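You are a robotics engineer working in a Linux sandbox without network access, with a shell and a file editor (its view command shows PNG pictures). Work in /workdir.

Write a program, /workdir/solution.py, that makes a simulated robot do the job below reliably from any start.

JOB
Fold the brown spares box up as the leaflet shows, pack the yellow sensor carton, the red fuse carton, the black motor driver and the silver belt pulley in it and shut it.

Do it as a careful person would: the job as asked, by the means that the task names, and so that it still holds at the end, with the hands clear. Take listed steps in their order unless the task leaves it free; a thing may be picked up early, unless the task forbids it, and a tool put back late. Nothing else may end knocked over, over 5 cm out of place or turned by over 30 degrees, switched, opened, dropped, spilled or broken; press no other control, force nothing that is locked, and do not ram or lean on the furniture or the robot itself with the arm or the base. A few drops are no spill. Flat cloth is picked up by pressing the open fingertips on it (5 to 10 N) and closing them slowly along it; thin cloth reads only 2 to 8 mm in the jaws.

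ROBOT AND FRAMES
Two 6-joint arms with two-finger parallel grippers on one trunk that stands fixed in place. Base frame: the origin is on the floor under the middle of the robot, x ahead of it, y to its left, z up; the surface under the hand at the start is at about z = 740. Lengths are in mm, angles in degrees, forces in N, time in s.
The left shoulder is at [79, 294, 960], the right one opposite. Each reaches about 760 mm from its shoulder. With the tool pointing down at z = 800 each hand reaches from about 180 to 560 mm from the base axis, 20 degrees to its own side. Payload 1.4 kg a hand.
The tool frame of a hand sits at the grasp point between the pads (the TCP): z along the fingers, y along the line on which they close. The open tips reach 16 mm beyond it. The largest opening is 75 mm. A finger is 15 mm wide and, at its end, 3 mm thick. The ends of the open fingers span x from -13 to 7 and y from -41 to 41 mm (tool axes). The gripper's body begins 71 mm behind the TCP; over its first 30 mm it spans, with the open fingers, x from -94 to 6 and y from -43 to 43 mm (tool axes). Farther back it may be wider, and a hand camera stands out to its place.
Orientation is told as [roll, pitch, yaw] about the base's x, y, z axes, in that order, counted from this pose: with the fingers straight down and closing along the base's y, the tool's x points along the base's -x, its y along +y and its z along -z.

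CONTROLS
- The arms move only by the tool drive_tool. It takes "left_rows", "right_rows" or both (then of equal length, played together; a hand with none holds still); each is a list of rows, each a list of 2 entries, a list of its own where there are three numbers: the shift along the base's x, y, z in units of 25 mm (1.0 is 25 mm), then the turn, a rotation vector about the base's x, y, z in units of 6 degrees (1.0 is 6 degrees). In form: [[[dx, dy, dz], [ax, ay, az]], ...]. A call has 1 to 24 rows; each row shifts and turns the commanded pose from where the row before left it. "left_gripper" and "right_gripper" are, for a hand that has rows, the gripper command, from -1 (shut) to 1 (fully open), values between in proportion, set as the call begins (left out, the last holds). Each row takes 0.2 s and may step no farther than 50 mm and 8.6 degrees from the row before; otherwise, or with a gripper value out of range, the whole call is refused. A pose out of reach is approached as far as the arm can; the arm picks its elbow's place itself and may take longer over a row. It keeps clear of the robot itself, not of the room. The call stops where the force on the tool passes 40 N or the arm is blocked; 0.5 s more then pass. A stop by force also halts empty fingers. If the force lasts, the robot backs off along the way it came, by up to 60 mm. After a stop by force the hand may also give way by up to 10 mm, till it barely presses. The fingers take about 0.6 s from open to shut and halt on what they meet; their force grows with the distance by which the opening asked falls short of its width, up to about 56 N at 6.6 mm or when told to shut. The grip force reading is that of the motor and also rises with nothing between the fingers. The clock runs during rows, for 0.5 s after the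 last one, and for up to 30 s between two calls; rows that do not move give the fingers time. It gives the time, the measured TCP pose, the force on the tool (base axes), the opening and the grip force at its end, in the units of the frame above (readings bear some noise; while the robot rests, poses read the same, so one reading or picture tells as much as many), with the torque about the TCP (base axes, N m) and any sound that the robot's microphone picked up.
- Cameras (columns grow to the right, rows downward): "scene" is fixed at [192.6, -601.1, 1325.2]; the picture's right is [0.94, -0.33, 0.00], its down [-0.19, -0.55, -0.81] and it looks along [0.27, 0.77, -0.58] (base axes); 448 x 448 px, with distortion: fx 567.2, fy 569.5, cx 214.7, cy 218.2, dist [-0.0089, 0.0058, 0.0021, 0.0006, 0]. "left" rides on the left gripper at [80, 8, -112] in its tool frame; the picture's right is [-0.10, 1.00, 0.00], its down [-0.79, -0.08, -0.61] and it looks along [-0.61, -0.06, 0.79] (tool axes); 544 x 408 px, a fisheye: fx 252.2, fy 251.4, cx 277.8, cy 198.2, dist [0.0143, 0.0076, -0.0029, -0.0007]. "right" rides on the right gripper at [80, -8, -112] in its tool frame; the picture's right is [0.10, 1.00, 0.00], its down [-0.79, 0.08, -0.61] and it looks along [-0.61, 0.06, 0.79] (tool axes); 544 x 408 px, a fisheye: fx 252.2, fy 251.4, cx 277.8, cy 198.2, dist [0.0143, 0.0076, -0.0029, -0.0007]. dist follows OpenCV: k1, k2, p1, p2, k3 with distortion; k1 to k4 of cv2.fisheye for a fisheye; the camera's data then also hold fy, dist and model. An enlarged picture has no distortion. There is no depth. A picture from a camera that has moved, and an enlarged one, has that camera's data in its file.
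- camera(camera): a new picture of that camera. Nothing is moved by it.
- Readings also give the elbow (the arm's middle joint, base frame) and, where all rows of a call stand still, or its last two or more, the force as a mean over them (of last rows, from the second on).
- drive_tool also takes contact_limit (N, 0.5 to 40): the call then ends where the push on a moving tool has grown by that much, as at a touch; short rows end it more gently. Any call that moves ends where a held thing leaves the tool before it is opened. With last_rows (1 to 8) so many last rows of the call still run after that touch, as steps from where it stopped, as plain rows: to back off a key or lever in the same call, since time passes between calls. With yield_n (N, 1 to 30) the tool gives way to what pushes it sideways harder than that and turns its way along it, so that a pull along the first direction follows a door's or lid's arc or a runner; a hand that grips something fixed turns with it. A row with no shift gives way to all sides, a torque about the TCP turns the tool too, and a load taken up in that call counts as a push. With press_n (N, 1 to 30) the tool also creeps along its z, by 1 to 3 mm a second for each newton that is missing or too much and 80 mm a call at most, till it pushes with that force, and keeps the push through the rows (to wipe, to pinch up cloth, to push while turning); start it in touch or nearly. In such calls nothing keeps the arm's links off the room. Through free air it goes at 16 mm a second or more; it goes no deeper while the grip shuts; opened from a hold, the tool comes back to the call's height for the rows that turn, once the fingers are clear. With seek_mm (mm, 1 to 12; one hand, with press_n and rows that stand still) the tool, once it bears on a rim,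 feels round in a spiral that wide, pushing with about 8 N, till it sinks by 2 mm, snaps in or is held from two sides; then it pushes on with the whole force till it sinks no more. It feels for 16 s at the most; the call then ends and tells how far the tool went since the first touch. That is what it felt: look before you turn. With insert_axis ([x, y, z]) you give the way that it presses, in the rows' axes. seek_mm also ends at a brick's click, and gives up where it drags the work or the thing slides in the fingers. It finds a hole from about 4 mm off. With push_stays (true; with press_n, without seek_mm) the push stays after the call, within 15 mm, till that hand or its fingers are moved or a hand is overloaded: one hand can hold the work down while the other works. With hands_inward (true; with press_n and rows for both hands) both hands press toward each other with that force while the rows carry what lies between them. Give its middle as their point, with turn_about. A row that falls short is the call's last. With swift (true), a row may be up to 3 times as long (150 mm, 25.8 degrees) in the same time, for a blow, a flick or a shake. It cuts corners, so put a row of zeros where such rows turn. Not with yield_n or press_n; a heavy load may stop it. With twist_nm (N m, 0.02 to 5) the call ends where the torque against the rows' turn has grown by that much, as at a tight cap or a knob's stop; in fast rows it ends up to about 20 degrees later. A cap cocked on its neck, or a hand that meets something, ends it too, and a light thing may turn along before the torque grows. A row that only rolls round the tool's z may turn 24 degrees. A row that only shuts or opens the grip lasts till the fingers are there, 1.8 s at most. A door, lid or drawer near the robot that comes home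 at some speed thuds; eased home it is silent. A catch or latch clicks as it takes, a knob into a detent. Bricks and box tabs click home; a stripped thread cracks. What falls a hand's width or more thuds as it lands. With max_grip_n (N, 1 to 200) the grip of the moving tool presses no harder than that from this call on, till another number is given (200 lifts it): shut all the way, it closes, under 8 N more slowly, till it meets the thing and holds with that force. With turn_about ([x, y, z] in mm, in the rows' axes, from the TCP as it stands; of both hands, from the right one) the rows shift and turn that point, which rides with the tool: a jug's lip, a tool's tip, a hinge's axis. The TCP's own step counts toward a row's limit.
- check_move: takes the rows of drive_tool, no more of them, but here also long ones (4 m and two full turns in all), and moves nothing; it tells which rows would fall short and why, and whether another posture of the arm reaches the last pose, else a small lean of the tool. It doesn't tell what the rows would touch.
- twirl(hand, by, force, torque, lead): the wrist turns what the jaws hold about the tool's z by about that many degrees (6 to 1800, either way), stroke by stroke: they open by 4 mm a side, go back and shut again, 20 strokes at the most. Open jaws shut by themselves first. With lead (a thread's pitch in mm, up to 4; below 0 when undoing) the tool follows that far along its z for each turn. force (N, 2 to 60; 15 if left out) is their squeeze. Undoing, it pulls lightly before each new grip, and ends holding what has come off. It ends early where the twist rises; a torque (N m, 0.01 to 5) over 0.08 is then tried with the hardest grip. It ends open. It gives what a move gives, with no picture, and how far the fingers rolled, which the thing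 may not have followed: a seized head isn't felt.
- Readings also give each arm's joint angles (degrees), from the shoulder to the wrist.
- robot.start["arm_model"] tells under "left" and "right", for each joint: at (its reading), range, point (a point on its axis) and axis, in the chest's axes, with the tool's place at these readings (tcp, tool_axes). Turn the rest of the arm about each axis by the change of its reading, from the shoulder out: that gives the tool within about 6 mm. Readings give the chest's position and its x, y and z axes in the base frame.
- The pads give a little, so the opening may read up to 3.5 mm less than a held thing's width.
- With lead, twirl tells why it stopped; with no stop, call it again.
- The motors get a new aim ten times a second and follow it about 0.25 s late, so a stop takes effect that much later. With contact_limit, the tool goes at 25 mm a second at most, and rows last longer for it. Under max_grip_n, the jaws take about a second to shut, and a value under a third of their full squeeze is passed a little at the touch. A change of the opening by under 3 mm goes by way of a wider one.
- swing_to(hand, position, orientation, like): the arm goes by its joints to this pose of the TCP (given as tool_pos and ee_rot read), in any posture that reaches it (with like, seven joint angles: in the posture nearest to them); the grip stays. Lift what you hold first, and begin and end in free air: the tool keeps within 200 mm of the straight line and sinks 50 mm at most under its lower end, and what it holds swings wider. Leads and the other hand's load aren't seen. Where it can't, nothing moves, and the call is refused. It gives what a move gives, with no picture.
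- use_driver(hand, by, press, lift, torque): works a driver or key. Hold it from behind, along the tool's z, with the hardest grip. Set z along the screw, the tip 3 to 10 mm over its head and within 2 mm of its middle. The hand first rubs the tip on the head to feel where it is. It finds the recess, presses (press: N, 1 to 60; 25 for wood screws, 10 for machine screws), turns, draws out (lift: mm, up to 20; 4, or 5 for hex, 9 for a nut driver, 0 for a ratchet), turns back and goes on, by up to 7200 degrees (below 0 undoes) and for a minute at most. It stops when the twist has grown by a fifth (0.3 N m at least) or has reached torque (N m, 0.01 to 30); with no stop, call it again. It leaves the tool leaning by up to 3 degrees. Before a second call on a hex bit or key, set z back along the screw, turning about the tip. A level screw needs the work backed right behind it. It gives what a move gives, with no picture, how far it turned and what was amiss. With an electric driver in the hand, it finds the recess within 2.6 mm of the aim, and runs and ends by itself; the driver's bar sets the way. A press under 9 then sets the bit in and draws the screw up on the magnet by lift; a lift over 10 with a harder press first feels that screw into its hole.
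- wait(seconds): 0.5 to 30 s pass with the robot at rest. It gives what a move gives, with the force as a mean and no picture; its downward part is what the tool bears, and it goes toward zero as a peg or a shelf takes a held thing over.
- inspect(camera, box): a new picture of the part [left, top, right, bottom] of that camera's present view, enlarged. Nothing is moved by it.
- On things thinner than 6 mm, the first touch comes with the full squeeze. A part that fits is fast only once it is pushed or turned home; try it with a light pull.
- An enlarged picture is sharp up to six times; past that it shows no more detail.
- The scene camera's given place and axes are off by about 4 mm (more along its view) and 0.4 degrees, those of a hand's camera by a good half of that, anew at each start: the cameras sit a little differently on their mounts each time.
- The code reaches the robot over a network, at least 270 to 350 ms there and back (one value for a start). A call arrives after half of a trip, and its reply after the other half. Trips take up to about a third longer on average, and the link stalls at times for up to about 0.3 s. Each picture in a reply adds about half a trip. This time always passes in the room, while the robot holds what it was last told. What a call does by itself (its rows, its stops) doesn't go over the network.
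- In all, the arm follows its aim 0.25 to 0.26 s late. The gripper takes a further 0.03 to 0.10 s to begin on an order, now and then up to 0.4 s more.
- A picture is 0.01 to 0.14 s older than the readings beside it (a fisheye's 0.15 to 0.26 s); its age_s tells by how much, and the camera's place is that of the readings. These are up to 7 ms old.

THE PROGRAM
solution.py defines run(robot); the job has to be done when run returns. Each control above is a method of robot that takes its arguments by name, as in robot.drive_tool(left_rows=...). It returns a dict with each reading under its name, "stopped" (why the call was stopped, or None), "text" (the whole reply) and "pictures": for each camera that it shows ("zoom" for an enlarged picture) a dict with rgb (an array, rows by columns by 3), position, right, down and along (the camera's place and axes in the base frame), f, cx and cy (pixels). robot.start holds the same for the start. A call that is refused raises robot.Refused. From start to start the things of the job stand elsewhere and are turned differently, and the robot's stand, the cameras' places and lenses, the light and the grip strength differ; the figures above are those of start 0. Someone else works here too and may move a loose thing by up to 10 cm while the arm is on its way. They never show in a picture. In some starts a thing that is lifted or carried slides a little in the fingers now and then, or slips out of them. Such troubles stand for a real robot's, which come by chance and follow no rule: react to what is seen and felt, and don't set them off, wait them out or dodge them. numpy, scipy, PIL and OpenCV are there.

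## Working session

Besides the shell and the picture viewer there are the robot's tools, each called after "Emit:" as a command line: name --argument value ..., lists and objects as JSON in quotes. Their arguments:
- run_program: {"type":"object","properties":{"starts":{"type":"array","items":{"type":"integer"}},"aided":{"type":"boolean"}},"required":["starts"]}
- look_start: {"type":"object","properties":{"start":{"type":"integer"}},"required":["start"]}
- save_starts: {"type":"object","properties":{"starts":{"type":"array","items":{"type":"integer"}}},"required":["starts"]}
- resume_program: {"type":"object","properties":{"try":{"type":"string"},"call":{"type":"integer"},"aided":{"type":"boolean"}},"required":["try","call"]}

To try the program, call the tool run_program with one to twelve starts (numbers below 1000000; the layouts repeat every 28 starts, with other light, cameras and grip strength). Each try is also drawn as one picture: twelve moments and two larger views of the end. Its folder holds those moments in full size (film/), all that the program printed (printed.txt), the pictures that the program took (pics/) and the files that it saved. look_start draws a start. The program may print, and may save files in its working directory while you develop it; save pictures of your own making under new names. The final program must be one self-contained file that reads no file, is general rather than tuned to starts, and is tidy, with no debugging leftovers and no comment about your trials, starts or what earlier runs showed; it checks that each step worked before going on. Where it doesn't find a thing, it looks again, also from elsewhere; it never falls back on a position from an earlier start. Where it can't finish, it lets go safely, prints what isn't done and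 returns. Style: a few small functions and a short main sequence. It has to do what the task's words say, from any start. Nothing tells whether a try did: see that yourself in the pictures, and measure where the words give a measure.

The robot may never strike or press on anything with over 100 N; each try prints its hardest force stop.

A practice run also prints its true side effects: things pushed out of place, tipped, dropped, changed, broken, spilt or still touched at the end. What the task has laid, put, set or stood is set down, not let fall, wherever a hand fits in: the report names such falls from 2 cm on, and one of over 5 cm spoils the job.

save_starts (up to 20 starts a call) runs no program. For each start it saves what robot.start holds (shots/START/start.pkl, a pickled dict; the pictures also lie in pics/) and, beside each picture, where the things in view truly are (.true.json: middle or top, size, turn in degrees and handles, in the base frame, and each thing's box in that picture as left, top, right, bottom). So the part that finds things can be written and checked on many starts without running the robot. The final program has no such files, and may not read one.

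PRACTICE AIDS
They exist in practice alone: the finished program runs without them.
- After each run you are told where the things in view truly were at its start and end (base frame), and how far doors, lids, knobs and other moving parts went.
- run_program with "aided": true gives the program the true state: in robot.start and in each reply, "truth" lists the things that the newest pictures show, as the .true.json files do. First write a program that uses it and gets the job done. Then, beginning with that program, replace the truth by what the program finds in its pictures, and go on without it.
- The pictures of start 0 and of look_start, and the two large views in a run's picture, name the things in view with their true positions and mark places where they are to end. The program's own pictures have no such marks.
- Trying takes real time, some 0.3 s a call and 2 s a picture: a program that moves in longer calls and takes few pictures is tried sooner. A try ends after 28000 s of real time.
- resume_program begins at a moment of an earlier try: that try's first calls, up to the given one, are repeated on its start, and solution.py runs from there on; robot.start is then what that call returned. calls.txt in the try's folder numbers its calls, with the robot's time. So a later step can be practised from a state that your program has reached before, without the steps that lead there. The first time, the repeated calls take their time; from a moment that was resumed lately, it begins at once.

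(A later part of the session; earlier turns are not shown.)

```bash
cd /workdir && cat src/c_arm.py src/d_cell.py
```

```text
# ---------------------------------------------------------------------------- the arms

JOINTS = [0, 1, 3, 4, 5, 6]
SERVO = np.array([80, 80, 80, 10, 10, 10]) * RAD      # N m per degree of lag
FRICTION = np.array([0.3, 1.05, 0.7, 0.7, 0.6, 0.55])  # lag of a slowly moving joint
FLEX = np.array([0.05, 0.05, 0.05, 0.7, 1.05, 0])     # degrees per N m that the readings miss
LEAST_ELBOW = 33                                       # a straighter arm is not where it reads
TRUNK_FRONT = 155
MOST_STRETCH = 125, 20.5                               # of the command beyond the tool; more reads as blocked

# What makes a reading differ from the truth: joint offsets, the shoulder's pose, sag, link lengths,
# a remainder that changes from pose to pose, and the camera's mount.
FAULT_SPREAD = np.array([1, 1.5, 1.5, 3, 2, 3, 6, 6, 6, 1.2, 1.2, 0.3, 0.1, 0.1, 0.2, 0.2, 2, 2, 2,
                         1, 1, 0.8, 0.2, 0.2, 0.2, 0.3, 0.3, 0.3, 0.2, 0.2, 0.2])
FAULT_MEAN = np.r_[np.zeros(14), 0.7, 1.05, np.zeros(15)]
REMAINDER, OF_TOOL = np.arange(19, 25), 25

FINGER_END = np.array([0, 0, 15.5])
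NO_FORCE = np.zeros(3)


class Way(namedtuple("Way", "point axes tip force pace", defaults=(FINGER_END, NO_FORCE, 30))):
    """The tool's point tip goes to point (box frame) by pace mm a row, and pushes with force."""

    def but(self, **changes):
        return self._replace(**changes)

    def shifted(self, shift, **changes):
        return self._replace(point=self.point + shift, **changes)


class Arm:
    """An arm's kinematics, and the commands that make its soft joints give a true pose and force."""

    margin = 0.3   # kept from the ends of the joints' ranges

    def __init__(self, hand, start):
        model, chest = start["arm_model"][hand], np.array([0, 0, 960.0])
        self.hand = hand
        self.zero, self.limits = np.array(model["at"])[JOINTS], np.array(model["range"])[JOINTS]
        self.limits[2, 0] = LEAST_ELBOW
        self.pivots, self.axes = np.array(model["point"])[JOINTS] + chest, unit(np.array(model["axis"])[JOINTS])
        self.tool = np.array(model["tcp"]) + chest, turn(turn_of(np.array(model["tool_axes"]).T))
        self.mounts, self.cast, self.trim = [], None, np.zeros(6)
        self.command = self.goal = self.joints = self.lag = self.spring = None
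        self.adrift = False   # after a stop the command is only roughly known, till the arm next rests in free air

    def forward(self, joints):
        """Tool place and axes, their rates per joint and the joints' pivots."""
        spin, shift, axes, pivots = np.eye(3), np.zeros(3), [], []
        for axis, pivot, angle in zip(self.axes, self.pivots, joints - self.zero):
            axes.append(spin @ axis)
            pivots.append(spin @ pivot + shift)
            spin = spin @ turn(axis * angle)
            shift = pivots[-1] - spin @ pivot
        place, axes, pivots = spin @ self.tool[0] + shift, np.array(axes), np.array(pivots)
        return place, spin @ self.tool[1], np.r_[np.cross(axes, place - pivots).T * RAD, axes.T], pivots

    def inverse(self, place, axes, joints=None):
        """Joint angles for a pose as the arm reads it, or None."""
        if joints is None:
            reach = place - self.pivots[0]
            joints = np.array([np.arctan2(reach[1], reach[0]) / RAD * self.axes[0, 2], 40, 90, 50, 90, 0])
        for _ in range(40):
            now, now_axes, rates, _ = self.forward(joints)
            miss = np.r_[place - now, turn_of(axes @ now_axes.T)]
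            if np.abs(miss).max() < 0.05:
                return joints
            step = np.linalg.solve(rates.T @ rates + 0.01 * np.eye(6), rates.T @ miss)
            joints = joints + step * min(1, 25 / np.abs(step).max())
        return None

    def slack(self, joints):
        """Distance of the joint that is nearest to an end of its range."""
        return -99 if joints is None else np.minimum(joints - self.limits[:, 0], self.limits[:, 1] - joints).min()

    def fault_effects(self, joints):
        """Shift and turn of the tool per unit of each fault."""
        place, axes, rates, pivots = self.forward(joints)
        masses = [pivots[2], pivots[3], place - axes @ [44, 0, 100]]
        loads = [sum(np.cross(m - pivots[k], -0.0118 * UP) @ rates[3:, k] for m in masses[min(k - 1, 2):])
                 for k in range(1, 5)]
        links = np.c_[unit(pivots[2] - pivots[1]), unit(pivots[3] - pivots[2]), rates[3:, 1]]
        none, same = np.zeros((3, 3)), np.eye(3)
        return np.hstack([rates, np.block([[same, skew(pivots[0] - place) * RAD], [none, same]]),
                          rates[:, 1:5] * loads, np.r_[links, none], np.eye(6),
                          np.block([[axes, skew(axes @ MOUNTS[self.hand][0]) @ axes * RAD], [none, axes]])])

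    def true_pose(self, joints, faults):
        place, axes = self.forward(joints)[:2]
        error = self.fault_effects(joints)[:, :OF_TOOL] @ faults[:OF_TOOL]
        return place + error[:3], turn(error[3:]) @ axes

    def bent(self, joints):
        """Joint readings less the bending that a push brings about."""
        return joints - (self.joints + self.spring - joints) * SERVO * FLEX * self.spring.any()

    def true_inverse(self, place, axes, faults, joints):
        """Joint readings, near to these, at which the tool truly has a pose; or None."""
        for _ in range(2):
            if joints is not None:
                error = self.fault_effects(joints)[:, :OF_TOOL] @ faults[:OF_TOOL]
                joints = self.inverse(place - error[:3], turn(-error[3:]) @ axes, joints)
        return joints

    def settings(self, place, axes, tip, force, faults):
        """Command that takes the tool on to a true pose, pushing with force at tip."""
        joints = self.true_inverse(place, axes, faults, self.joints)
        if joints is None:
            raise Trouble(f"the {self.hand} hand cannot reach {place.round()}")
        rates = self.forward(joints)[2]
        torques = rates.T @ np.r_[force / RAD, np.cross(axes @ tip, force)] / 1000
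        most = FRICTION * (1 - 0.3 * np.clip((np.abs(joints - self.joints) - 0.5) / 2, 0, 1))
        self.lag, self.joints = np.clip(self.lag + (joints - self.joints) * FRICTION * 4, -most, most), joints
        spring = torques * (1 / SERVO + FLEX)
        stretch = np.linalg.norm((rates @ spring).reshape(2, 3), axis=1) / MOST_STRETCH
        self.spring = spring / max(1, *stretch)
        wanted = joints + self.spring + self.lag + self.trim
        if self.slack(wanted) < self.margin:
            raise Trouble(f"the {self.hand} hand cannot reach {place.round()}")
        return self.forward(wanted)[:2]

    def commands(self, ways, origin, frame, faults, lean=np.zeros(3)):
        """Poses to command, one a row, so that the tool follows ways given in a frame, turned further by lean."""
        poses = []
        for way in ways:
            place, axes, force = self.goal
            tip = np.array(way.tip, float)
            start, end, push = place + axes @ tip, origin + frame @ way.point, frame @ way.force
            spin = turn_of(turn(lean) @ frame @ way.axes @ axes.T)
            count = 1 + int(max(np.linalg.norm(end - start) / way.pace, np.linalg.norm(spin) / 7,
                                np.linalg.norm((push - force) / [2, 2, 5])))
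            for part in np.arange(1, count + 1) / count:
                tilted = turn(spin * part) @ axes
                self.goal = start + (end - start) * part - tilted @ tip, tilted, force + (push - force) * part
                poses.append(self.settings(*self.goal[:2], tip, self.goal[2], faults))
        return poses


def between(start, end, part):
    return start[0] + (end[0] - start[0]) * part, turn(turn_of(end[1] @ start[1].T) * part) @ start[1]


def within_rows(start, poses):
    """The poses, with more between those that lie farther apart than a row may step."""
    path = []
    for a, b in zip([start] + poses, poses):
        count = int(max(np.linalg.norm(b[0] - a[0]) / 49, np.linalg.norm(turn_of(b[1] @ a[1].T)) / 8.5)) + 1
        path += [between(a, b, part) for part in np.arange(1, count + 1) / count]
    return path


def rows_of(path):
    """Rows of drive_tool that lead from the first pose of a path through the others."""
    return [[((b[0] - a[0]) / 25).tolist(), (turn_of(b[1] @ a[1].T) / 6).tolist()] for a, b in zip(path, path[1:])]


# ---------------------------------------------------------------------------- robot and box together

FAULTS = {"left": np.arange(31), "right": np.arange(31, 62)}
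POSE = np.arange(62, 65)
ANGLES = np.arange(65, 65 + len(NAMES))
BASE_FRAME = np.array([0, 0, TABLE]), np.eye(3)
AWAY_FROM = {"other arm": {"left": -2.5 * U, "right": 2.5 * U}, "robot's body": both(4 * V)}

Fit = namedtuple("Fit", "state doubt agreeing strain")


def box_frame(state):
    x, y, yaw = state[POSE]
    return np.array([x, y, TABLE]), turn(UP * yaw)


def placed(state, points, owners):
    """Base-frame places of points of the flat blank, and the panels' turns and shifts."""
    origin, frame = box_frame(state)
    turns, shifts = folded(state[ANGLES])
    turns, shifts = frame @ turns, shifts @ frame.T + origin
    return np.einsum("nij,nj->ni", turns[owners], points) + shifts[owners], turns, shifts


def box_shape(view, state):
    return view.shape(placed(state, CONTOUR[0], CONTOUR[2])[0], CONTOUR[2])


def overlap(view, state):
    """Card-coloured less mat-coloured pixels within the box's outline."""
    return float((box_shape(view, state) * view.tone).sum())


def rim_contrast(view, state, name):
    """How well the picture shows the free rim of a panel, and of what it carries, where the state has it."""
    panel = PANELS[name]
    use = CARRIED_BY[RIM[2], NAMES.index(name)] & (RIM[0] @ panel.outward > panel.hinge + 5)
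    points, turns, _ = placed(state, RIM[0][use], RIM[2][use])
    turns = turns[RIM[2][use]]
    normals = np.einsum("nij,nj->ni", turns, RIM[1][use])
    facing = np.abs((unit(view.place - points) * turns[:, :, 2]).sum(1))
    contrast = view.contrast(*view.across(points, normals, np.cross(turns[:, :, 2], normals))[:2])
    return (contrast * np.clip(facing / 0.25, 0.5, 1)).mean()


def climb(score, start, steps):
    """Pattern search for the highest score."""
    best, top = start, score(start)
    for size in (1, 0.5, 0.25, 0.125):
        for _ in range(12):
            trials = [best + sign * size * step for step in steps for sign in (1, -1)]
            scores = [score(trial) for trial in trials]
            if max(scores) <= top:
                break
            best, top = trials[int(np.argmax(scores))], max(scores)
    return best, top


def rim_gaps(view, state, reach):
    """Misses of the box's visible rim, and their rates per camera shift and turn and per box state."""
    points, turns, shifts = placed(state, RIM[0], RIM[2])
    normals, faces = np.einsum("nij,nj->ni", turns[RIM[2]], RIM[1]), turns[RIM[2], :, 2]
    sight = view.place - points
    points = points - faces * (np.sign((sight * normals).sum(1) * (sight * faces).sum(1)) * CARD / 2)[:, None]
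    pixels, outward, slopes = view.across(points, normals, np.cross(faces, normals))
    beyond = sample(box_shape(view, state), (pixels + 5 * outward)[:, None] / 2, cv2.INTER_NEAREST)[:, 0]
    gaps, found = view.card_edges(pixels, outward, reach)
    use = found & (beyond == 0)
    points, slopes = points[use], slopes[use]
    hinges = np.einsum("kij,kj->ki", turns, HINGES) + shifts
    swings = np.cross(np.einsum("kij,kj->ki", turns, HINGE_AXES), points[:, None] - hinges)
    by_angle = np.einsum("nki,ni->nk", swings, slopes) * CARRIED_BY[RIM[2][use]] * RAD
    by_yaw = np.cross(points - box_frame(state)[0], slopes)[:, 2] * RAD
    by_camera = -np.c_[slopes, np.cross(points - view.place, slopes) * RAD]
    return gaps[use], by_camera, np.c_[slopes[:, :2], by_yaw, by_angle]


class Cell:
    """The robot, with one running estimate of its arms' faults, the box's pose and its crease angles."""

    def __init__(self, robot):
        self.robot, self.reply, self.clicks, self.carried = robot, robot.start, 0, None
        self.arms = {hand: Arm(hand, robot.start) for hand in HANDS}
        self.state = np.r_[FAULT_MEAN, FAULT_MEAN, 350, 50, 0, np.zeros(len(NAMES))]
        self.doubt = np.diag(np.r_[FAULT_SPREAD, FAULT_SPREAD, 200, 200, 90, np.full(len(NAMES), 0.01)] ** 2)
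        for hand in HANDS:
            self.resume(hand)

    def joints(self, hand):
        return np.array(self.reply[hand + "_joint angles"])[JOINTS]

    def reading(self, hand):
        """The tool's place and axes as the robot reads them."""
        roll, pitch, yaw = self.reply[hand + "_ee_rot"]
        axes = turn(UP * yaw) @ turn(V * pitch) @ turn(U * roll) @ DOWNWARD
        return np.array(self.reply[hand + "_tool_pos"], float), axes

    def gap(self, hand):
        return self.reply[hand + "_finger_gap"]

    def tip(self, hand, tip=FINGER_END, frame=None):
        """Where a point of the tool is, in the box frame unless another is given."""
        arm = self.arms[hand]
        place, axes = arm.true_pose(arm.bent(self.joints(hand)), self.state[FAULTS[hand]])
        origin, frame = frame or box_frame(self.state)
        return (place + axes @ tip - origin) @ frame

    def resume(self, hand, command=None):
        """Goes on from where the arm is."""
        arm = self.arms[hand]
        arm.joints, arm.lag, arm.spring = self.joints(hand), np.zeros(6), np.zeros(6)
        arm.command, arm.adrift = command or self.reading(hand), False
        arm.goal = *arm.true_pose(arm.joints, self.state[FAULTS[hand]]), np.zeros(3)

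    def in_step(self, paths, hold=0):
        """The paths from the present commands on, row by row and equally long, and that length."""
        starts = {hand: self.arms[hand].command for hand in paths}
        paths = {hand: [starts[hand]] + within_rows(starts[hand], path) for hand, path in paths.items()}
        count = max(map(len, paths.values())) + hold
        return {hand: (path + path[-1:] * count)[:count] for hand, path in paths.items()}, count

    def obstacle(self, paths):
        """What of the robot the arms would meet on their paths, or None."""
        paths, count = self.in_step(paths)
        picks = np.linspace(0, count - 1, min(count, 25)).round().astype(int)
        rows = {hand + "_rows": rows_of([path[k] for k in picks]) for hand, path in paths.items()}
        text = self.robot.check_move(**rows)["text"] if count > 1 else ""
        return next((name for name in AWAY_FROM if name in text), None)

    def plan(self, ways, frame):
        """The arms after their ways, and their paths; the hands lean away from what of the robot they would meet."""
        leans = both(np.zeros(3))
        for _ in range(5):
            arms = {hand: copy(self.arms[hand]) for hand in ways}
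            paths = {hand: arm.commands(ways[hand], *frame, self.state[FAULTS[hand]], leans[hand])
                     for hand, arm in arms.items()}
            obstacle = self.obstacle(paths)
            if not obstacle:
                break
            leans = {hand: leans[hand] + AWAY_FROM[obstacle][hand] for hand in HANDS}
        return arms, paths

    def move(self, ways, gaps=None, hold=1, frame=None, **options):
        """Takes the hands along their ways together, then rests for some rows; gaps are finger openings."""
        frame, gaps = frame or box_frame(self.state), gaps or {}
        arms, paths = self.plan({hand: ways.get(hand, []) for hand in HANDS if hand in ways or hand in gaps}, frame)
        self.arms.update(arms)
        while any(paths.values()) or hold:
            paths, hold = self.drive(paths, gaps, hold, options), 0
        for hand, arm in arms.items():
            if arm.adrift and not arm.spring.any() and self.tip(hand)[2] > WALL + 8:
                self.resume(hand, arm.forward(self.joints(hand) + arm.lag + arm.trim)[:2])

    def travel(self, ways, gaps=None, **options):
        """A move whose ways are given over the table, not in the box frame."""
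        self.move(ways, gaps, frame=BASE_FRAME, **options)

    def drive(self, paths, gaps, hold, options):
        """Commands as much of the paths as one call takes, and returns what is left of them."""
        paths, count = self.in_step(paths, hold)
        rows = {hand + "_rows": rows_of(path[:25]) for hand, path in paths.items()}
        grips = {hand + "_gripper": gap / 37.5 - 1 for hand, gap in gaps.items()}
        self.reply = self.robot.drive_tool(**rows, **grips, **options)
        text, stopped, last = self.reply["text"], self.reply["stopped"], min(24, count - 1)
        self.clicks += text.count("click")
        short, row = "short by" in text, re.search(r"row (\d+)", stopped or text)
        row = min(int(row[1]), last) if row and (stopped or short) else last
        if stopped:
            rest = {hand: path[max(row, 2):] or path[-1:] for hand, path in paths.items()}
            return self.after_stop(rest, at_end=row >= last - hold)
        for hand, path in paths.items():
            self.arms[hand].command = path[row]
            self.arms[hand].adrift |= short
        if short:
            raise Trouble("a move fell short")
        return {hand: path[row + 1:] for hand, path in paths.items()}

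    def after_stop(self, rest, at_end):
        """The paths to go on with after a harmless stop: a held thing has left, or a move's last push is blocked."""
        stopped = self.reply["stopped"]
        for hand, arm in self.arms.items():
            rest.setdefault(hand, [arm.command])
            arm.command, arm.adrift = self.reading(hand), True
            if "blocked" in stopped and hand in stopped:
                rest[hand][-1] = between(arm.command, rest[hand][-1], 0.85)
        if "held thing left" in stopped:
            self.carried = None
        elif not ("blocked" in stopped and at_end):
            raise Trouble(stopped)
        return rest

    def pause(self, seconds):
        self.reply = self.robot.wait(seconds=seconds)

    def feasible(self, hand, choices):
        """The key of the first of some lists of ways that the hand can follow with room to spare."""
        for key, ways in choices.items():
            arm = copy(self.arms[hand])
            arm.margin = 6
            try:
                arm.commands(ways, *box_frame(self.state), self.state[FAULTS[hand]])
                return key
            except Trouble:
                continue
        raise Trouble(f"the {hand} hand cannot reach its work")

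    def reaches(self, hand, way, spare=5):
        """Whether the hand can take up a way's pose over the table, with room to spare for its joints and camera."""
        arm, place = self.arms[hand], BASE_FRAME[0] + way.point - way.axes @ way.tip
        if (place + way.axes @ MOUNTS[hand][0])[0] < TRUNK_FRONT + 40:
            return False
        joints = arm.true_inverse(place, way.axes, self.state[FAULTS[hand]], arm.inverse(place, way.axes))
        return arm.slack(joints) > spare

    def miss(self, hand, way, frame=None):
        return way.point - self.tip(hand, way.tip, frame)

    def swing(self, hand, point, axes):
        """Takes a hand by its joints to a point over the table; its command is then known for sure."""
        place, tilt = BASE_FRAME[0] + point, axes @ DOWNWARD
        euler = np.r_[np.arctan2(tilt[2, 1], tilt[2, 2]), -np.arcsin(tilt[2, 0]), np.arctan2(tilt[1, 0], tilt[0, 0])]
        self.reply = self.robot.swing_to(hand=hand, position=place.tolist(), orientation=(euler / RAD).tolist())
        self.resume(hand, (place, axes))

    def angle(self, name):
        return self.state[ANGLES[NAMES.index(name)]]

    def expect(self, name, angle, spread=6.0):
        """Notes that a crease has been worked and should now stand near this angle."""
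        index = ANGLES[NAMES.index(name)]
        self.forget([index], [angle], [spread])

    def forget(self, indices, values, spreads):
        self.state[indices] = values
        self.doubt[indices, :] = self.doubt[:, indices] = 0
        self.doubt[indices, indices] = np.square(spreads)

    def aim_camera(self, hand, view, state):
        """Sets the view's camera pose; returns its shift and turn per unit of each fault."""
        arm, joints = self.arms[hand], self.joints(hand)
        mount = np.median(arm.mounts, axis=0) if arm.mounts else np.zeros(6)
        place, axes = arm.forward(joints)[:2]
        effects = arm.fault_effects(joints)
        error = effects @ state[FAULTS[hand]]
        axes = turn(error[3:]) @ axes
        stalk = axes @ (MOUNTS[hand][0] + mount[:3])
        view.place, view.axes = place + error[:3] + stalk, axes @ turn(mount[3:]) @ MOUNTS[hand][1]
        return np.r_[effects[:3] - skew(stalk) @ effects[3:] * RAD, effects[3:]]

    def view(self, hand):
        arm = self.arms[hand]
        view = View(self.robot.camera(camera=hand)["pictures"][hand], arm.cast)
        arm.cast = view.cast
        if not arm.goal[2].any():
            arm.trim += 0.25 * np.clip(arm.joints - self.joints(hand), -1, 1)
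        if len(arm.mounts) < 5 and self.gap(hand) > 74.5:
            arm.mounts.append(camera_mount(hand, view))
        self.forget(FAULTS[hand][REMAINDER], 0, FAULT_SPREAD[REMAINDER])
        self.aim_camera(hand, view, self.state)
        return view

    def fit(self, hand, view, guess, leeway):
        """The estimate that fits the box's rim in a view, if the box may have moved by leeway."""
        doubt, state = self.doubt.copy(), guess.copy()
        doubt[POSE, POSE] += np.square([leeway, leeway, leeway / 3])
        stiffness = np.linalg.inv(doubt)
        for reach in (24, 16, 10, 6, 4, 3, 3):
            by_fault = self.aim_camera(hand, view, state)
            gaps, by_camera, by_box = rim_gaps(view, state, reach)
            slopes = np.zeros((len(gaps), len(state)))
            slopes[:, FAULTS[hand]], slopes[:, POSE[0]:] = by_camera @ by_fault, by_box
            step, total = robust_step(slopes, gaps, max(0.5, reach / 5), stiffness, self.state - state, looseness=6)
            state += step
        change, agreeing = state - self.state, int((np.abs(gaps - slopes @ step) < 1).sum())
        return Fit(state, np.linalg.inv(total), agreeing, change @ stiffness @ change)

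    def update(self, hand, view, guess, leeway):
        """Takes a view into the estimate and notes in it how many rim points agree."""
        fit = self.fit(hand, view, self.state, leeway)
        if fit.strain > 15 or np.abs(guess - fit.state)[POSE].max() > 8:
            others = self.fit(hand, view, guess, leeway), self.fit(hand, view, guess, 80)
            fit = max(zip((fit, *others), (0, 0, 12)), key=lambda f: f[0].agreeing / 3 - f[0].strain - f[1])[0]
        view.agreeing = fit.agreeing if fit.agreeing >= 30 and fit.strain < 60 else 0
        if view.agreeing:
            self.state, self.doubt = fit.state, fit.doubt
        self.aim_camera(hand, view, self.state)
        return view

    def choose(self, view, shapes):
        """Takes on the one of some sets of crease angles that fits a view best."""
        def score(shape):
            state = self.state.copy()
            state[ANGLES[[NAMES.index(name) for name in shape]]] = list(shape.values())
            return rim_contrast(view, state, next(iter(shape))) + overlap(view, state) / 1000

        for name, angle in max(shapes, key=score).items():
            self.expect(name, angle, 4)

    def look(self, hand, creases=(), leeway=1.0, shapes=()):
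        """Finds the box anew in a hand's picture, with no trust in the named creases, or in one of some shapes."""
        view, axes = self.view(hand), np.eye(len(self.state))
        for name in creases:
            self.choose(view, [{name: angle} for angle in range(-60 if name.endswith(" ear") else 0, 121, 3)])
        if shapes:
            self.choose(view, shapes)
        guess, _ = climb(lambda s: overlap(view, s) - 4 * np.linalg.norm((s - self.state)[POSE] * [1, 1, 3]),
                         self.state, axes[POSE] * [[24], [24], [8]])
        return self.update(hand, view, guess, leeway)

    def find_blank(self, hand):
        """Searches a hand's picture for the flat blank, wherever it lies."""
        view, axes = self.view(hand), np.eye(len(self.state))
        seeds = []
        for yaw in range(-180, 180, 30):
            for y in (-150, 50, 250):
                seed = self.state.copy()
                seed[POSE] = 340, y, yaw
                seeds.append(climb(lambda s: overlap(view, s), seed, axes[POSE] * [[60], [60], [20]]))
        guess = max(seeds, key=lambda seed: seed[1])[0]
        self.forget(POSE, guess[POSE], [40, 40, 15])
        return self.update(hand, view, guess, 0)
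```

```bash
cd /workdir && cat src/e_fold.py
```

```text
# ---------------------------------------------------------------------------- folding

CORNER = np.array([6.6, 0, 15.5])   # of the fingertips, on the camera's side
HOLD = 19
SETTING_TIME = 4                    # for which a crease is held bent, so that it springs back less


def abreast(hand, pitch, lean=0.0):
    """Jaws along u and the camera on the hand's own side, leaning to that side by pitch and toward u by lean."""
    return stance(90 * OWN_SIDE[hand], pitch, lean * OWN_SIDE[hand])


def waiting(hand, distance=100):
    """Where a hand has a good view of the box."""
    return Way((0, distance * OWN_SIDE[hand], 115), abreast(hand, 10))


def stand_by(cell):
    """Takes the open hands to either side of the box, as near as is handy for them however it lies."""
    middle = np.clip(box_frame(cell.state)[0], (360, 0, TABLE), (410, 130, TABLE))
    cell.move({hand: [waiting(hand, 155)] for hand in HANDS}, both(75), frame=(middle, np.eye(3)))


def press_ways(spot, axes, force):
    """Ways that bring shut fingers down on a spot of the card and press it with a force."""
    touch = Way(spot, axes, CORNER)
    return [touch.shifted(max(75 - spot[2], 35) * UP), touch.shifted(13 * UP), touch.but(pace=5),
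            touch.but(force=-force * UP / 2), touch.but(force=-force * UP)]


def holding(hand, lean, pitch=0):
    """Jaws along v and the camera toward the robot, leaning to the hand's own side."""
    return stance(180 + 20 * OWN_SIDE[hand], pitch, lean * OWN_SIDE[hand])


class Holder:
    """A hand that pins the card to the mat at a spot."""

    def __init__(self, hand, u, v, axes, force, height=CARD):
        self.hand, self.spot = hand, np.array([u, v, height])
        self.ways = press_ways(self.spot, axes, force)

    def hover(self):
        return {self.hand: self.ways[:1]}

    def press(self):
        return {self.hand: self.ways[1:]}

    def brace(self, force):
        return {self.hand: [self.ways[-1].but(force=self.ways[-1].force + force)]}

    def release(self):
        _, above, touch, *_ = self.ways
        return {self.hand: [touch, above, above.shifted(-70 * above.axes[:, 2]), waiting(self.hand, 155)]}


class Leaf:
    """A panel whose parent lies flat, and the hands that fold it up; lift is the force this takes at its rim,
    push the one that makes the rim cling to a fingertip."""

    SPAN = 40

    def __init__(self, name, hand, holder, length, lift=4.0, push=7.6, pitch=33, lean=6):
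        self.name, self.hand, self.holder, self.length = name, hand, holder, length
        self.lift, self.push, self.pitch, self.lean = lift, push, pitch, lean
        self.outward, self.deepest = PANELS[name].outward, max(0.3 * length, 15)
        self.crease = np.cross(self.outward, UP)
        self.outer = V * np.sign(self.axes(0)[:, 1] @ self.outward)
        self.nail, self.pad = CORNER - 2.3 * self.outer, CORNER + self.SPAN / 2 * self.outer

    def axes(self, lean):
        """Jaws across the crease, leaning toward it."""
        if self.outward[0]:
            return abreast(self.hand, self.pitch, -self.outward[0] * lean)
        return stance(180, self.pitch, -self.outward[1] * lean)

    def rim(self, along, angle):
        """The lower edge of the rim at a crease angle, and the panel's direction and normal."""
        radial, normal = turn(self.crease * angle) @ self.outward, turn(self.crease * angle) @ UP
        hinge = self.outward * PANELS[self.name].hinge + np.abs(self.crease) * along + UP * CARD / 2
        return hinge + radial * self.length - normal * CARD / 2, radial, normal

    def beside(self, along, height, lean=5, tip=CORNER, force=NO_FORCE, pace=30):
        return Way(self.rim(along, 0)[0] + 17 * self.outward + height * UP, self.axes(lean), tip, force, pace)

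    def landing(self, along, lean, tip):
        """Ways that set a fingertip on the mat beside the flat panel."""
        return [*[self.beside(along, 32, lean, tip)] * 2, self.beside(along, 14, lean, tip, pace=10),
                self.beside(along, 0, lean, tip, pace=4), *[self.beside(along, 0, lean, tip, -4 * UP)] * 2]

    def land(self, cell, along, lean, tip):
        """Feels for the mat, and returns how much higher than known it lies."""
        ways = self.landing(along, lean, tip)
        cell.move({self.hand: ways}, hold=0)
        return -cell.miss(self.hand, ways[-1])[2] * UP

    def land_close(self, cell, along):
        """Sets the shut fingers on the mat close by the flat rim, and returns how much higher than known it lies."""
        raised = self.land(cell, along, self.lean, self.nail)
        for gap in 6, 12:
            spot = Way(self.rim(along, 0)[0] + raised + gap * self.outward, self.axes(self.lean), self.nail, pace=5)
            above = [self.beside(along, 12, self.lean, self.nail)] + [spot.shifted(9 * UP)] * 2
            cell.move({self.hand: [*above, spot.shifted(-UP, pace=4), spot.but(force=-4 * UP)]})
            if cell.miss(self.hand, spot)[2] > -CARD * 0.6:
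                break
        return raised

    def pry(self, cell, along, push):
        """Pushes the flat rim toward the other hand with shut fingers, and carries it up by friction."""
        raised, rim = self.land_close(cell, along), self.rim(along, 0)[0]
        line = (self.holder.spot - rim) * [1, 1, 0]
        inward = line / -(line @ self.outward)
        ways = [Way(rim + raised - UP, self.axes(self.lean), self.nail, push * inward - down * UP, 10)
                for down in (3, 3, 3, 2)]
        cell.move({self.hand: ways, **self.holder.brace(-0.8 * push * inward)})
        if cell.miss(self.hand, ways[0]) @ self.outward < 10:
            ways = []
            for angle in range(0, 43, 4):
                rim, _, normal = self.rim(along, angle)
                force = turn(self.crease * angle) @ inward * push + self.lift * min(angle / 13, 1) * normal
                ways.append(Way(rim + raised, self.axes(self.lean + np.clip(angle - 20, 0, 10)), self.nail, force))
            cell.move({self.hand: ways})
        cell.move({self.hand: [self.beside(along, 40), self.beside(along, 75)], **self.holder.brace(0)})

    def sweep(self, along, first, last, undercut):
        """Ways on which the outer finger, leaning outward, leads the raised panel round its crease."""
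        flush, ways = 90 - undercut, []
        depth = np.clip(self.rim(along, first)[0][2] - 2, 4, self.deepest)
        for angle in np.linspace(first + 4, last, int(last - first) // 8 + 1):
            rim, radial, normal = self.rim(along, angle)
            reach = np.interp(angle, [flush - self.length / 3, flush + 20], [depth, self.deepest])
            force = np.interp(angle - first, [0, 35], [0.75 if first < 45 else 0.3, 1]) * normal
            force -= np.interp(angle, [25, 70], [1.25, 0]) * radial
            point = rim - reach * self.rim(along, max(angle, flush))[1]
            ways.append(Way(point, self.axes(-undercut), self.pad, force * self.lift))
        return ways

    def felt_angle(self, cell):
        """The crease's angle by the place of the outer fingertip; 0 if that cannot be on the panel."""
        tip = cell.tip(self.hand, self.pad)
        out, up = tip @ self.outward - PANELS[self.name].hinge, tip[2] - CARD / 2
        return np.arctan2(max(up, 0), out) / RAD if 14 < np.hypot(out, up) < self.length + 1 else 0

    def flatten(self, cell, along, way):
        """Pushes the upright panel on, step by step as it gives; returns whether it got pressed on its parent."""
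        force, aim = np.linalg.norm(way.force), 98
        way = way.but(axes=self.axes(-5) if self.outward[0] < 0 else way.axes, pace=8)
        for _ in range(14):
            angle = self.felt_angle(cell)
            stiffness = np.interp(angle, [90, 170], [0.07, 0.2])
            force = max(force + (aim - angle) * stiffness, 1.5)
            if angle < 55 or force > (18 if angle < 155 else 13):
                break
            aim = angle + min(18 if angle < 150 else 25, (20 - force) / stiffness)
            rim, radial, _ = self.rim(along, aim)
            steeper = np.interp(angle, [70, 100, 135, 155], [80, 115, 158, 172])
            way = way.but(point=rim - self.deepest * radial, force=force * self.rim(along, steeper)[2])
            cell.move({self.hand: [way], **self.holder.brace(3 * self.outward * np.sin(aim * RAD))}, hold=0)
        if angle > 145:
            cell.pause(SETTING_TIME)
        rim, radial, _ = self.rim(along, 120)
        back = rim - self.deepest * radial if angle > 55 else rim + 20 * UP
        cell.move({self.hand: [way.but(force=NO_FORCE, pace=30), Way(back, way.axes, way.tip)]}, hold=0)
        return angle > 145

    def lead(self, cell, along, flat):
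        """Leads the raised panel upright, or on till flat, and lets it spring back; returns whether it got there."""
        first, last = min(cell.angle(self.name), 80), 98 if flat else 92
        choices = {undercut: self.landing(along, -undercut, self.pad) + self.sweep(along, first, last, undercut)
                   for undercut in (15, 10, 5, 0)}
        undercut = cell.feasible(self.hand, choices)
        ways, start = self.sweep(along, first, last, undercut), self.rim(along, first)[0]
        if start[2] > self.deepest + 12:
            outside, height = start + 17 * self.outward, start[2] - self.deepest - 4
            entry = [Way(outside + 20 * UP, ways[0].axes, self.pad)] * 2
        else:
            outside, entry = self.rim(along, 0)[0] + 17 * self.outward, []
            height = self.land(cell, along, -undercut, self.pad)[2] + np.clip(start[2] - 6, 1, 4)
        entry += [Way(np.r_[outside[:2], height], ways[0].axes, self.pad, pace=12)] * 2
        entry += [entry[-1].but(point=np.r_[start[:2], height] - 5 * self.outward, pace=5)]
        wedging = np.interp(first, [25, 60], [1, 0]) * (-1.25 * self.lift * self.outward - UP)
        entry += [entry[-1].but(force=wedging)] * 2
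        cell.move({self.hand: entry + ways, **self.holder.brace(3 * self.outward)})
        done = not flat or self.flatten(cell, along, ways[-1])
        away = ways[-1].shifted(35 * self.outward + 25 * UP, force=NO_FORCE)
        cell.move({self.hand: [away, self.beside(along, 75)], **self.holder.brace(0)})
        return done

    def fold_up(self, cell, pry_at, along, rest):
        """Folds the panel, again and again until it stays up at about its angle of rest."""
        hand, holder, flat = self.hand, self.holder, rest > 90
        cell.move({hand: [self.beside(pry_at, 75)], **holder.hover()}, both(0))
        cell.look(holder.hand, leeway=3)
        cell.move(holder.press())
        cell.look(hand, leeway=5)
        leads = 0
        for push in np.array([1, 1.15, 0.88, 1.08, 0.95, 1.15]) * self.push:
            if cell.angle(self.name) < 12:
                cell.move({}, {hand: 0}, hold=2)
                self.pry(cell, pry_at, push)
                cell.expect(self.name, 10, 7)
                cell.look(hand, leeway=8)
                if self.rim(along, cell.angle(self.name))[0][2] < 3:
                    continue
            cell.move({}, {hand: self.SPAN}, hold=2)
            done, leads = self.lead(cell, along, flat), leads + 1
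            for name in NAMES:
                if PANELS[name].parent == self.name:
                    cell.expect(name, -40 * done if flat else 22, 12)
            cell.look(hand, [self.name], leeway=6)
            if cell.angle(self.name) > rest - 14 and (done or leads > 1):
                return cell.expect(self.name, rest if flat else cell.angle(self.name), 4)
        raise Trouble(f"the {self.name} does not come up")


def raise_side(cell, sign):
    hand = "left" if sign > 0 else "right"
    own, holder = OWN_SIDE[hand], OTHER[hand]
    holder = Holder(holder, -44 if sign > 0 else 33, -26 * own, holding(holder, 29), HOLD)
    side = "far" if sign > 0 else "near"
    Leaf(side + " side", hand, holder, 50.5).fold_up(cell, 0, 20 * own, 93)
    cell.move(holder.release())


def on_panel(cell, name, point, angles):
    """Box-frame place of a point of a panel, and the panel's turn, were some creases at other angles."""
    turns, shifts = folded([angles.get(crease, cell.angle(crease)) for crease in NAMES])
    k = NAMES.index(name)
    return turns[k] @ point + shifts[k], turns[k]


def ear_ways(cell, name, hand, azimuth, first, last):
    """Ways on which the jaws twist an ear in, holding its side wall upright, and ease it back to where it will rest."""
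    sign, end = np.sign(PANELS[name].outline[0])
    reach = 42 if azimuth * end > 0 else 33
    ways = []
    for angle in *np.linspace(first, last, 11), 0.8 * last, 0.6 * last - 4:
        angles = {name: min(angle, 146), PANELS[name].parent: 90}
        point = on_panel(cell, name, (sign * 110, end * (73 + reach), CARD / 2), angles)[0]
        lean = turn(U * OWN_SIDE[hand] * np.interp(angle, [10, 70], [-14, 0])) @ turn(V * -6 * sign)
        ways.append(Way(point, lean @ stance(azimuth + sign * end * angle)))
    return ways


def turn_ear_in(cell, name, hand):
    """Takes an ear loosely between the fingers and twists it in as far as the wrist goes."""
    sign, end = np.sign(PANELS[name].outline[0])
    lasts = [last for last in (154, 144, 134, 64, 52, 40, 28) if last > cell.angle(name) + 45]
    choices = {(last, ahead, azimuth): ear_ways(cell, name, hand, azimuth, cell.angle(name) + ahead, last)
               for last in lasts for ahead in (0, 12, 24) for azimuth in (90, -90)}
    ways = choices[cell.feasible(hand, choices)]
    top = on_panel(cell, name, (sign * 124, end * 110, CARD / 2), {})[0]
    start, rest = ways[0].but(point=np.r_[top[:2], ways[0].point[2]]), ways[-1]
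    cell.move({hand: [start.shifted(42 * UP)] * 2 + [start.but(pace=14)]}, {hand: 46})
    cell.move({}, {hand: 7}, hold=2)
    cell.move({hand: [ways[0].but(pace=6), *ways[1:-2]]})
    cell.pause(SETTING_TIME)
    cell.move({hand: ways[-2:]}, hold=0)
    cell.move({hand: [rest, rest, rest.shifted(40 * UP, pace=20), waiting(hand)]}, {hand: 30})


def pinch_ear(cell, name):
    """Pushes a back ear on and pinches it flat against its side wall, so that it stays clear of the back wall."""
    sign = np.sign(PANELS[name].outline[0][0])
    leaning = 45 * max(np.cos(cell.angle(PANELS[name].parent) * RAD), 0)

    def astride(u, v, height=32, pace=8):
        return Way((sign * (u + leaning), v, height), abreast("right", 26), (-6, 0, 15.5), pace=pace)

    behind = -88 - 35 * max(np.cos(cell.angle(name) * RAD), 0)
    way_in = [astride(71, behind, 80, 30)] * 2 + [astride(71, behind, pace=14), astride(71, -46)]
    way_out = [astride(71, -46, pace=4), astride(71, -85), astride(71, -85, 80, 20), waiting("right")]
    cell.move({"right": way_in}, {"right": 44})
    cell.move({"right": [astride(82, -44, pace=4)]}, {"right": 0}, hold=3)
    cell.pause(SETTING_TIME)
    cell.move({"right": way_out}, {"right": 44})


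def turn_ears_in(cell, end):
    worker = "left" if end == "front" else "right"
    holder = Holder(OTHER[worker], 0, 162 if end == "back" else -170, abreast(OTHER[worker], 22), 16)
    cell.move({worker: [waiting(worker)], **holder.hover()}, {holder.hand: 0})
    cell.move(holder.press())
    names = [f"{side} {end} ear" for side in ("far", "near")]
    cell.look(worker, names, leeway=5)
    for name in names:
        for _ in range(4):
            if cell.angle(name) > 62:
                break
            turn_ear_in(cell, name, worker)
            cell.expect(PANELS[name].parent, cell.angle(PANELS[name].parent), 5)
            cell.look(worker, [name])
        else:
            if cell.angle(name) < 50:
                raise Trouble(f"the {name} does not turn in")
        if end == "back":
            pinch_ear(cell, name)
            cell.expect(name, 102, 5)
    cell.move(holder.release())


def rolled(wall, top, inner):
    return {"front wall": wall, "wall top": top, "inner wall": inner}


def roll_over(cell, leaf):
    """Rolls the inner wall over the ears with one finger, the other backing the front wall; returns whether it went."""
    first, bent = cell.angle("front wall"), cell.angle("wall top") + cell.angle("inner wall")

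    def rolling(span, wall, over, inward, down):
        over = max(over, bent - 10)
        spot = 0, 134.3 + np.interp(over, [90, 135], [27, 32]), 0
        point = on_panel(cell, "inner wall", spot, rolled(wall, over * 0.6, over * 0.4))[0]
        axes = leaf.axes(np.interp(over, [80, 135], [-26, -10]))
        return Way(point, axes, CORNER - (span / 2 + 1.5) * leaf.outer, -inward * V - down * UP, 9)

    def backing(span, wall, push):
        point, axes = on_panel(cell, "front wall", (0, 116, 0), {"front wall": wall})
        return Way(point, leaf.axes(-26), CORNER + span / 2 * leaf.outer, push * axes[:, 2], 9)

    if bent < 75:
        span, stages = 50, [(first, 0, 0.5, -0.5), (70, 0, 1, -0.3), (88, 3, 1.2, 0), (91, 25, 2.4, 1.1),
                            (91, 48, 3.1, 2.8), (91, 66, 2.5, 4.2), (90, 80, 1.5, 5), (89, 95, 1.5, 6)]
        ways = [rolling(span, *stage) for stage in stages]
    else:
        span, stages = 66, zip(np.linspace(first, 90, 6), np.linspace(0.5, 5.5, 6))
        ways = [backing(span, *stage) for stage in stages]
    outside = ways[0].shifted(32 * V, force=NO_FORCE, pace=30)
    cell.move({leaf.hand: [outside.shifted(25 * UP), outside]}, {leaf.hand: span})
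    cell.move({leaf.hand: ways}, hold=0)
    ways = [rolling(35, 90, *stage) for stage in [(95, 3, 6), (110, 2.5, 7), (125, 2, 7), (138, 1.5, 7)]]
    cell.move({leaf.hand: ways}, {leaf.hand: 35}, hold=0)
    return np.abs(cell.miss(leaf.hand, ways[-1])[1:]).max() < 16


def pinch_roll(cell, leaf):
    """Squeezes the roll shut, then rubs the inner wall down with a light grip until its tabs click into their slots."""
    hand, clicks = leaf.hand, cell.clicks

    def astride(v, height, lean, down=0):
        return Way((0, v, height), leaf.axes(lean), CORNER, -down * UP, 3)

    cell.move({hand: [astride(66, 21, 0, 3).but(pace=5)]}, {hand: 25})
    cell.move(leaf.holder.release())
    for squeeze in (11, 16, 8, 13):
        cell.move({hand: [astride(67, 12, 6, 3), astride(67, 12, 6)]}, {hand: 30}, hold=2, max_grip_n=200)
        cell.move({hand: [astride(75, 16, 4)]}, {hand: 0}, hold=3)
        cell.move({hand: [astride(73, 16, 0, 3)]}, {hand: 0}, hold=2, max_grip_n=squeeze)
        cell.move({hand: [astride(75, 12, 8, 12), astride(78, 7, 18, 17)]}, hold=3)
        cell.move({hand: [astride(73, 10, 4)]}, hold=0)
        if cell.clicks >= clicks + 2:
            break


def press_roll(cell, hand):
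    """Presses on the rolled wall's top, which seats the tabs."""
    ways = press_ways(np.array([0, 77, WALL]), abreast(hand, 0), 22)
    cell.move({hand: ways[:1]}, {hand: 6})
    cell.move({hand: ways[1:]}, hold=3)
    cell.move({hand: [*ways[2::-1], waiting(hand)]})


def front_stands(cell, clicked=False):
    """Looks down on the front wall: does it stand rolled over, or how far has it sprung back?"""
    sprung = [rolled(wall, top, inner) for wall in range(0, 66, 5) for top in (3, 25, 50) for inner in (0, 22, 45, 68)]
    cell.move({"left": [Way((-20, 50, 110), stance(180, 10))], "right": [waiting("right", 155)]}, {"left": 75}, hold=2)
    cell.look("left", leeway=8, shapes=[rolled(90, 85, 95)] + ([] if clicked else sprung))
    return clicked or cell.angle("front wall") > 78


def roll_front(cell):
    holder = Holder("right", 0, -32, abreast("right", 36), 18)
    leaf = Leaf("front wall", "left", holder, 105.3, 2.3, 7.3, 15)
    if cell.angle("front wall") < 22:
        cell.expect("front wall", cell.angle("front wall") + cell.angle("wall top") / 2)
        cell.expect("wall top", 0, 3)
        leaf.fold_up(cell, 0, 0, 36)
    else:
        cell.move({"left": [waiting("left", 155)], **holder.hover()}, {"right": 0})
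        cell.move(holder.press())
        cell.look("left", leeway=3)
    if roll_over(cell, leaf):
        pinch_roll(cell, leaf)
    else:
        cell.move({"left": [Way((0, 80, 85), leaf.axes(-10), CORNER, pace=15)]})
        cell.move(holder.release())
    free = Way((0, 75, cell.tip("left", CORNER)[2]), leaf.axes(2), CORNER)
    cell.move({"left": [free] * 3 + [free.but(point=(0, 75, 90))]}, {"left": 75}, hold=0, max_grip_n=200)


def raise_front(cell):
    clicks = cell.clicks
    if cell.angle("front wall") < 5 or not front_stands(cell):
        roll_front(cell)
        if not front_stands(cell, cell.clicks >= clicks + 2):
            raise Trouble("the front wall's tabs do not hold")
    for name in "far side", "near side", "far front ear", "near front ear", "front wall":
        cell.expect(name, 90, 1)
    if cell.clicks < clicks + 2:
        press_roll(cell, "left")


def raise_wing(cell, sign):
    if sign > 0:
        name, pitch, lean, holder = "far wing", 35, 6, Holder("left", -40, -182, holding("left", 29), HOLD)
    else:
        name, pitch, lean, holder = "near wing", 18, 14, Holder("left", 40, -170, holding("left", 29, -10), HOLD)
    Leaf(name, "right", holder, 42.8, push=7, pitch=pitch, lean=lean).fold_up(cell, -205, -225, 102)
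    cell.move(holder.release())


def raise_flap(cell):
    holder = Holder("left", -10, -175, holding("left", 25), HOLD)
    Leaf("flap", "right", holder, 41.2, 4.6, 9.4, 15).fold_up(cell, 0, 0, 102)
    cell.move(holder.release())
```

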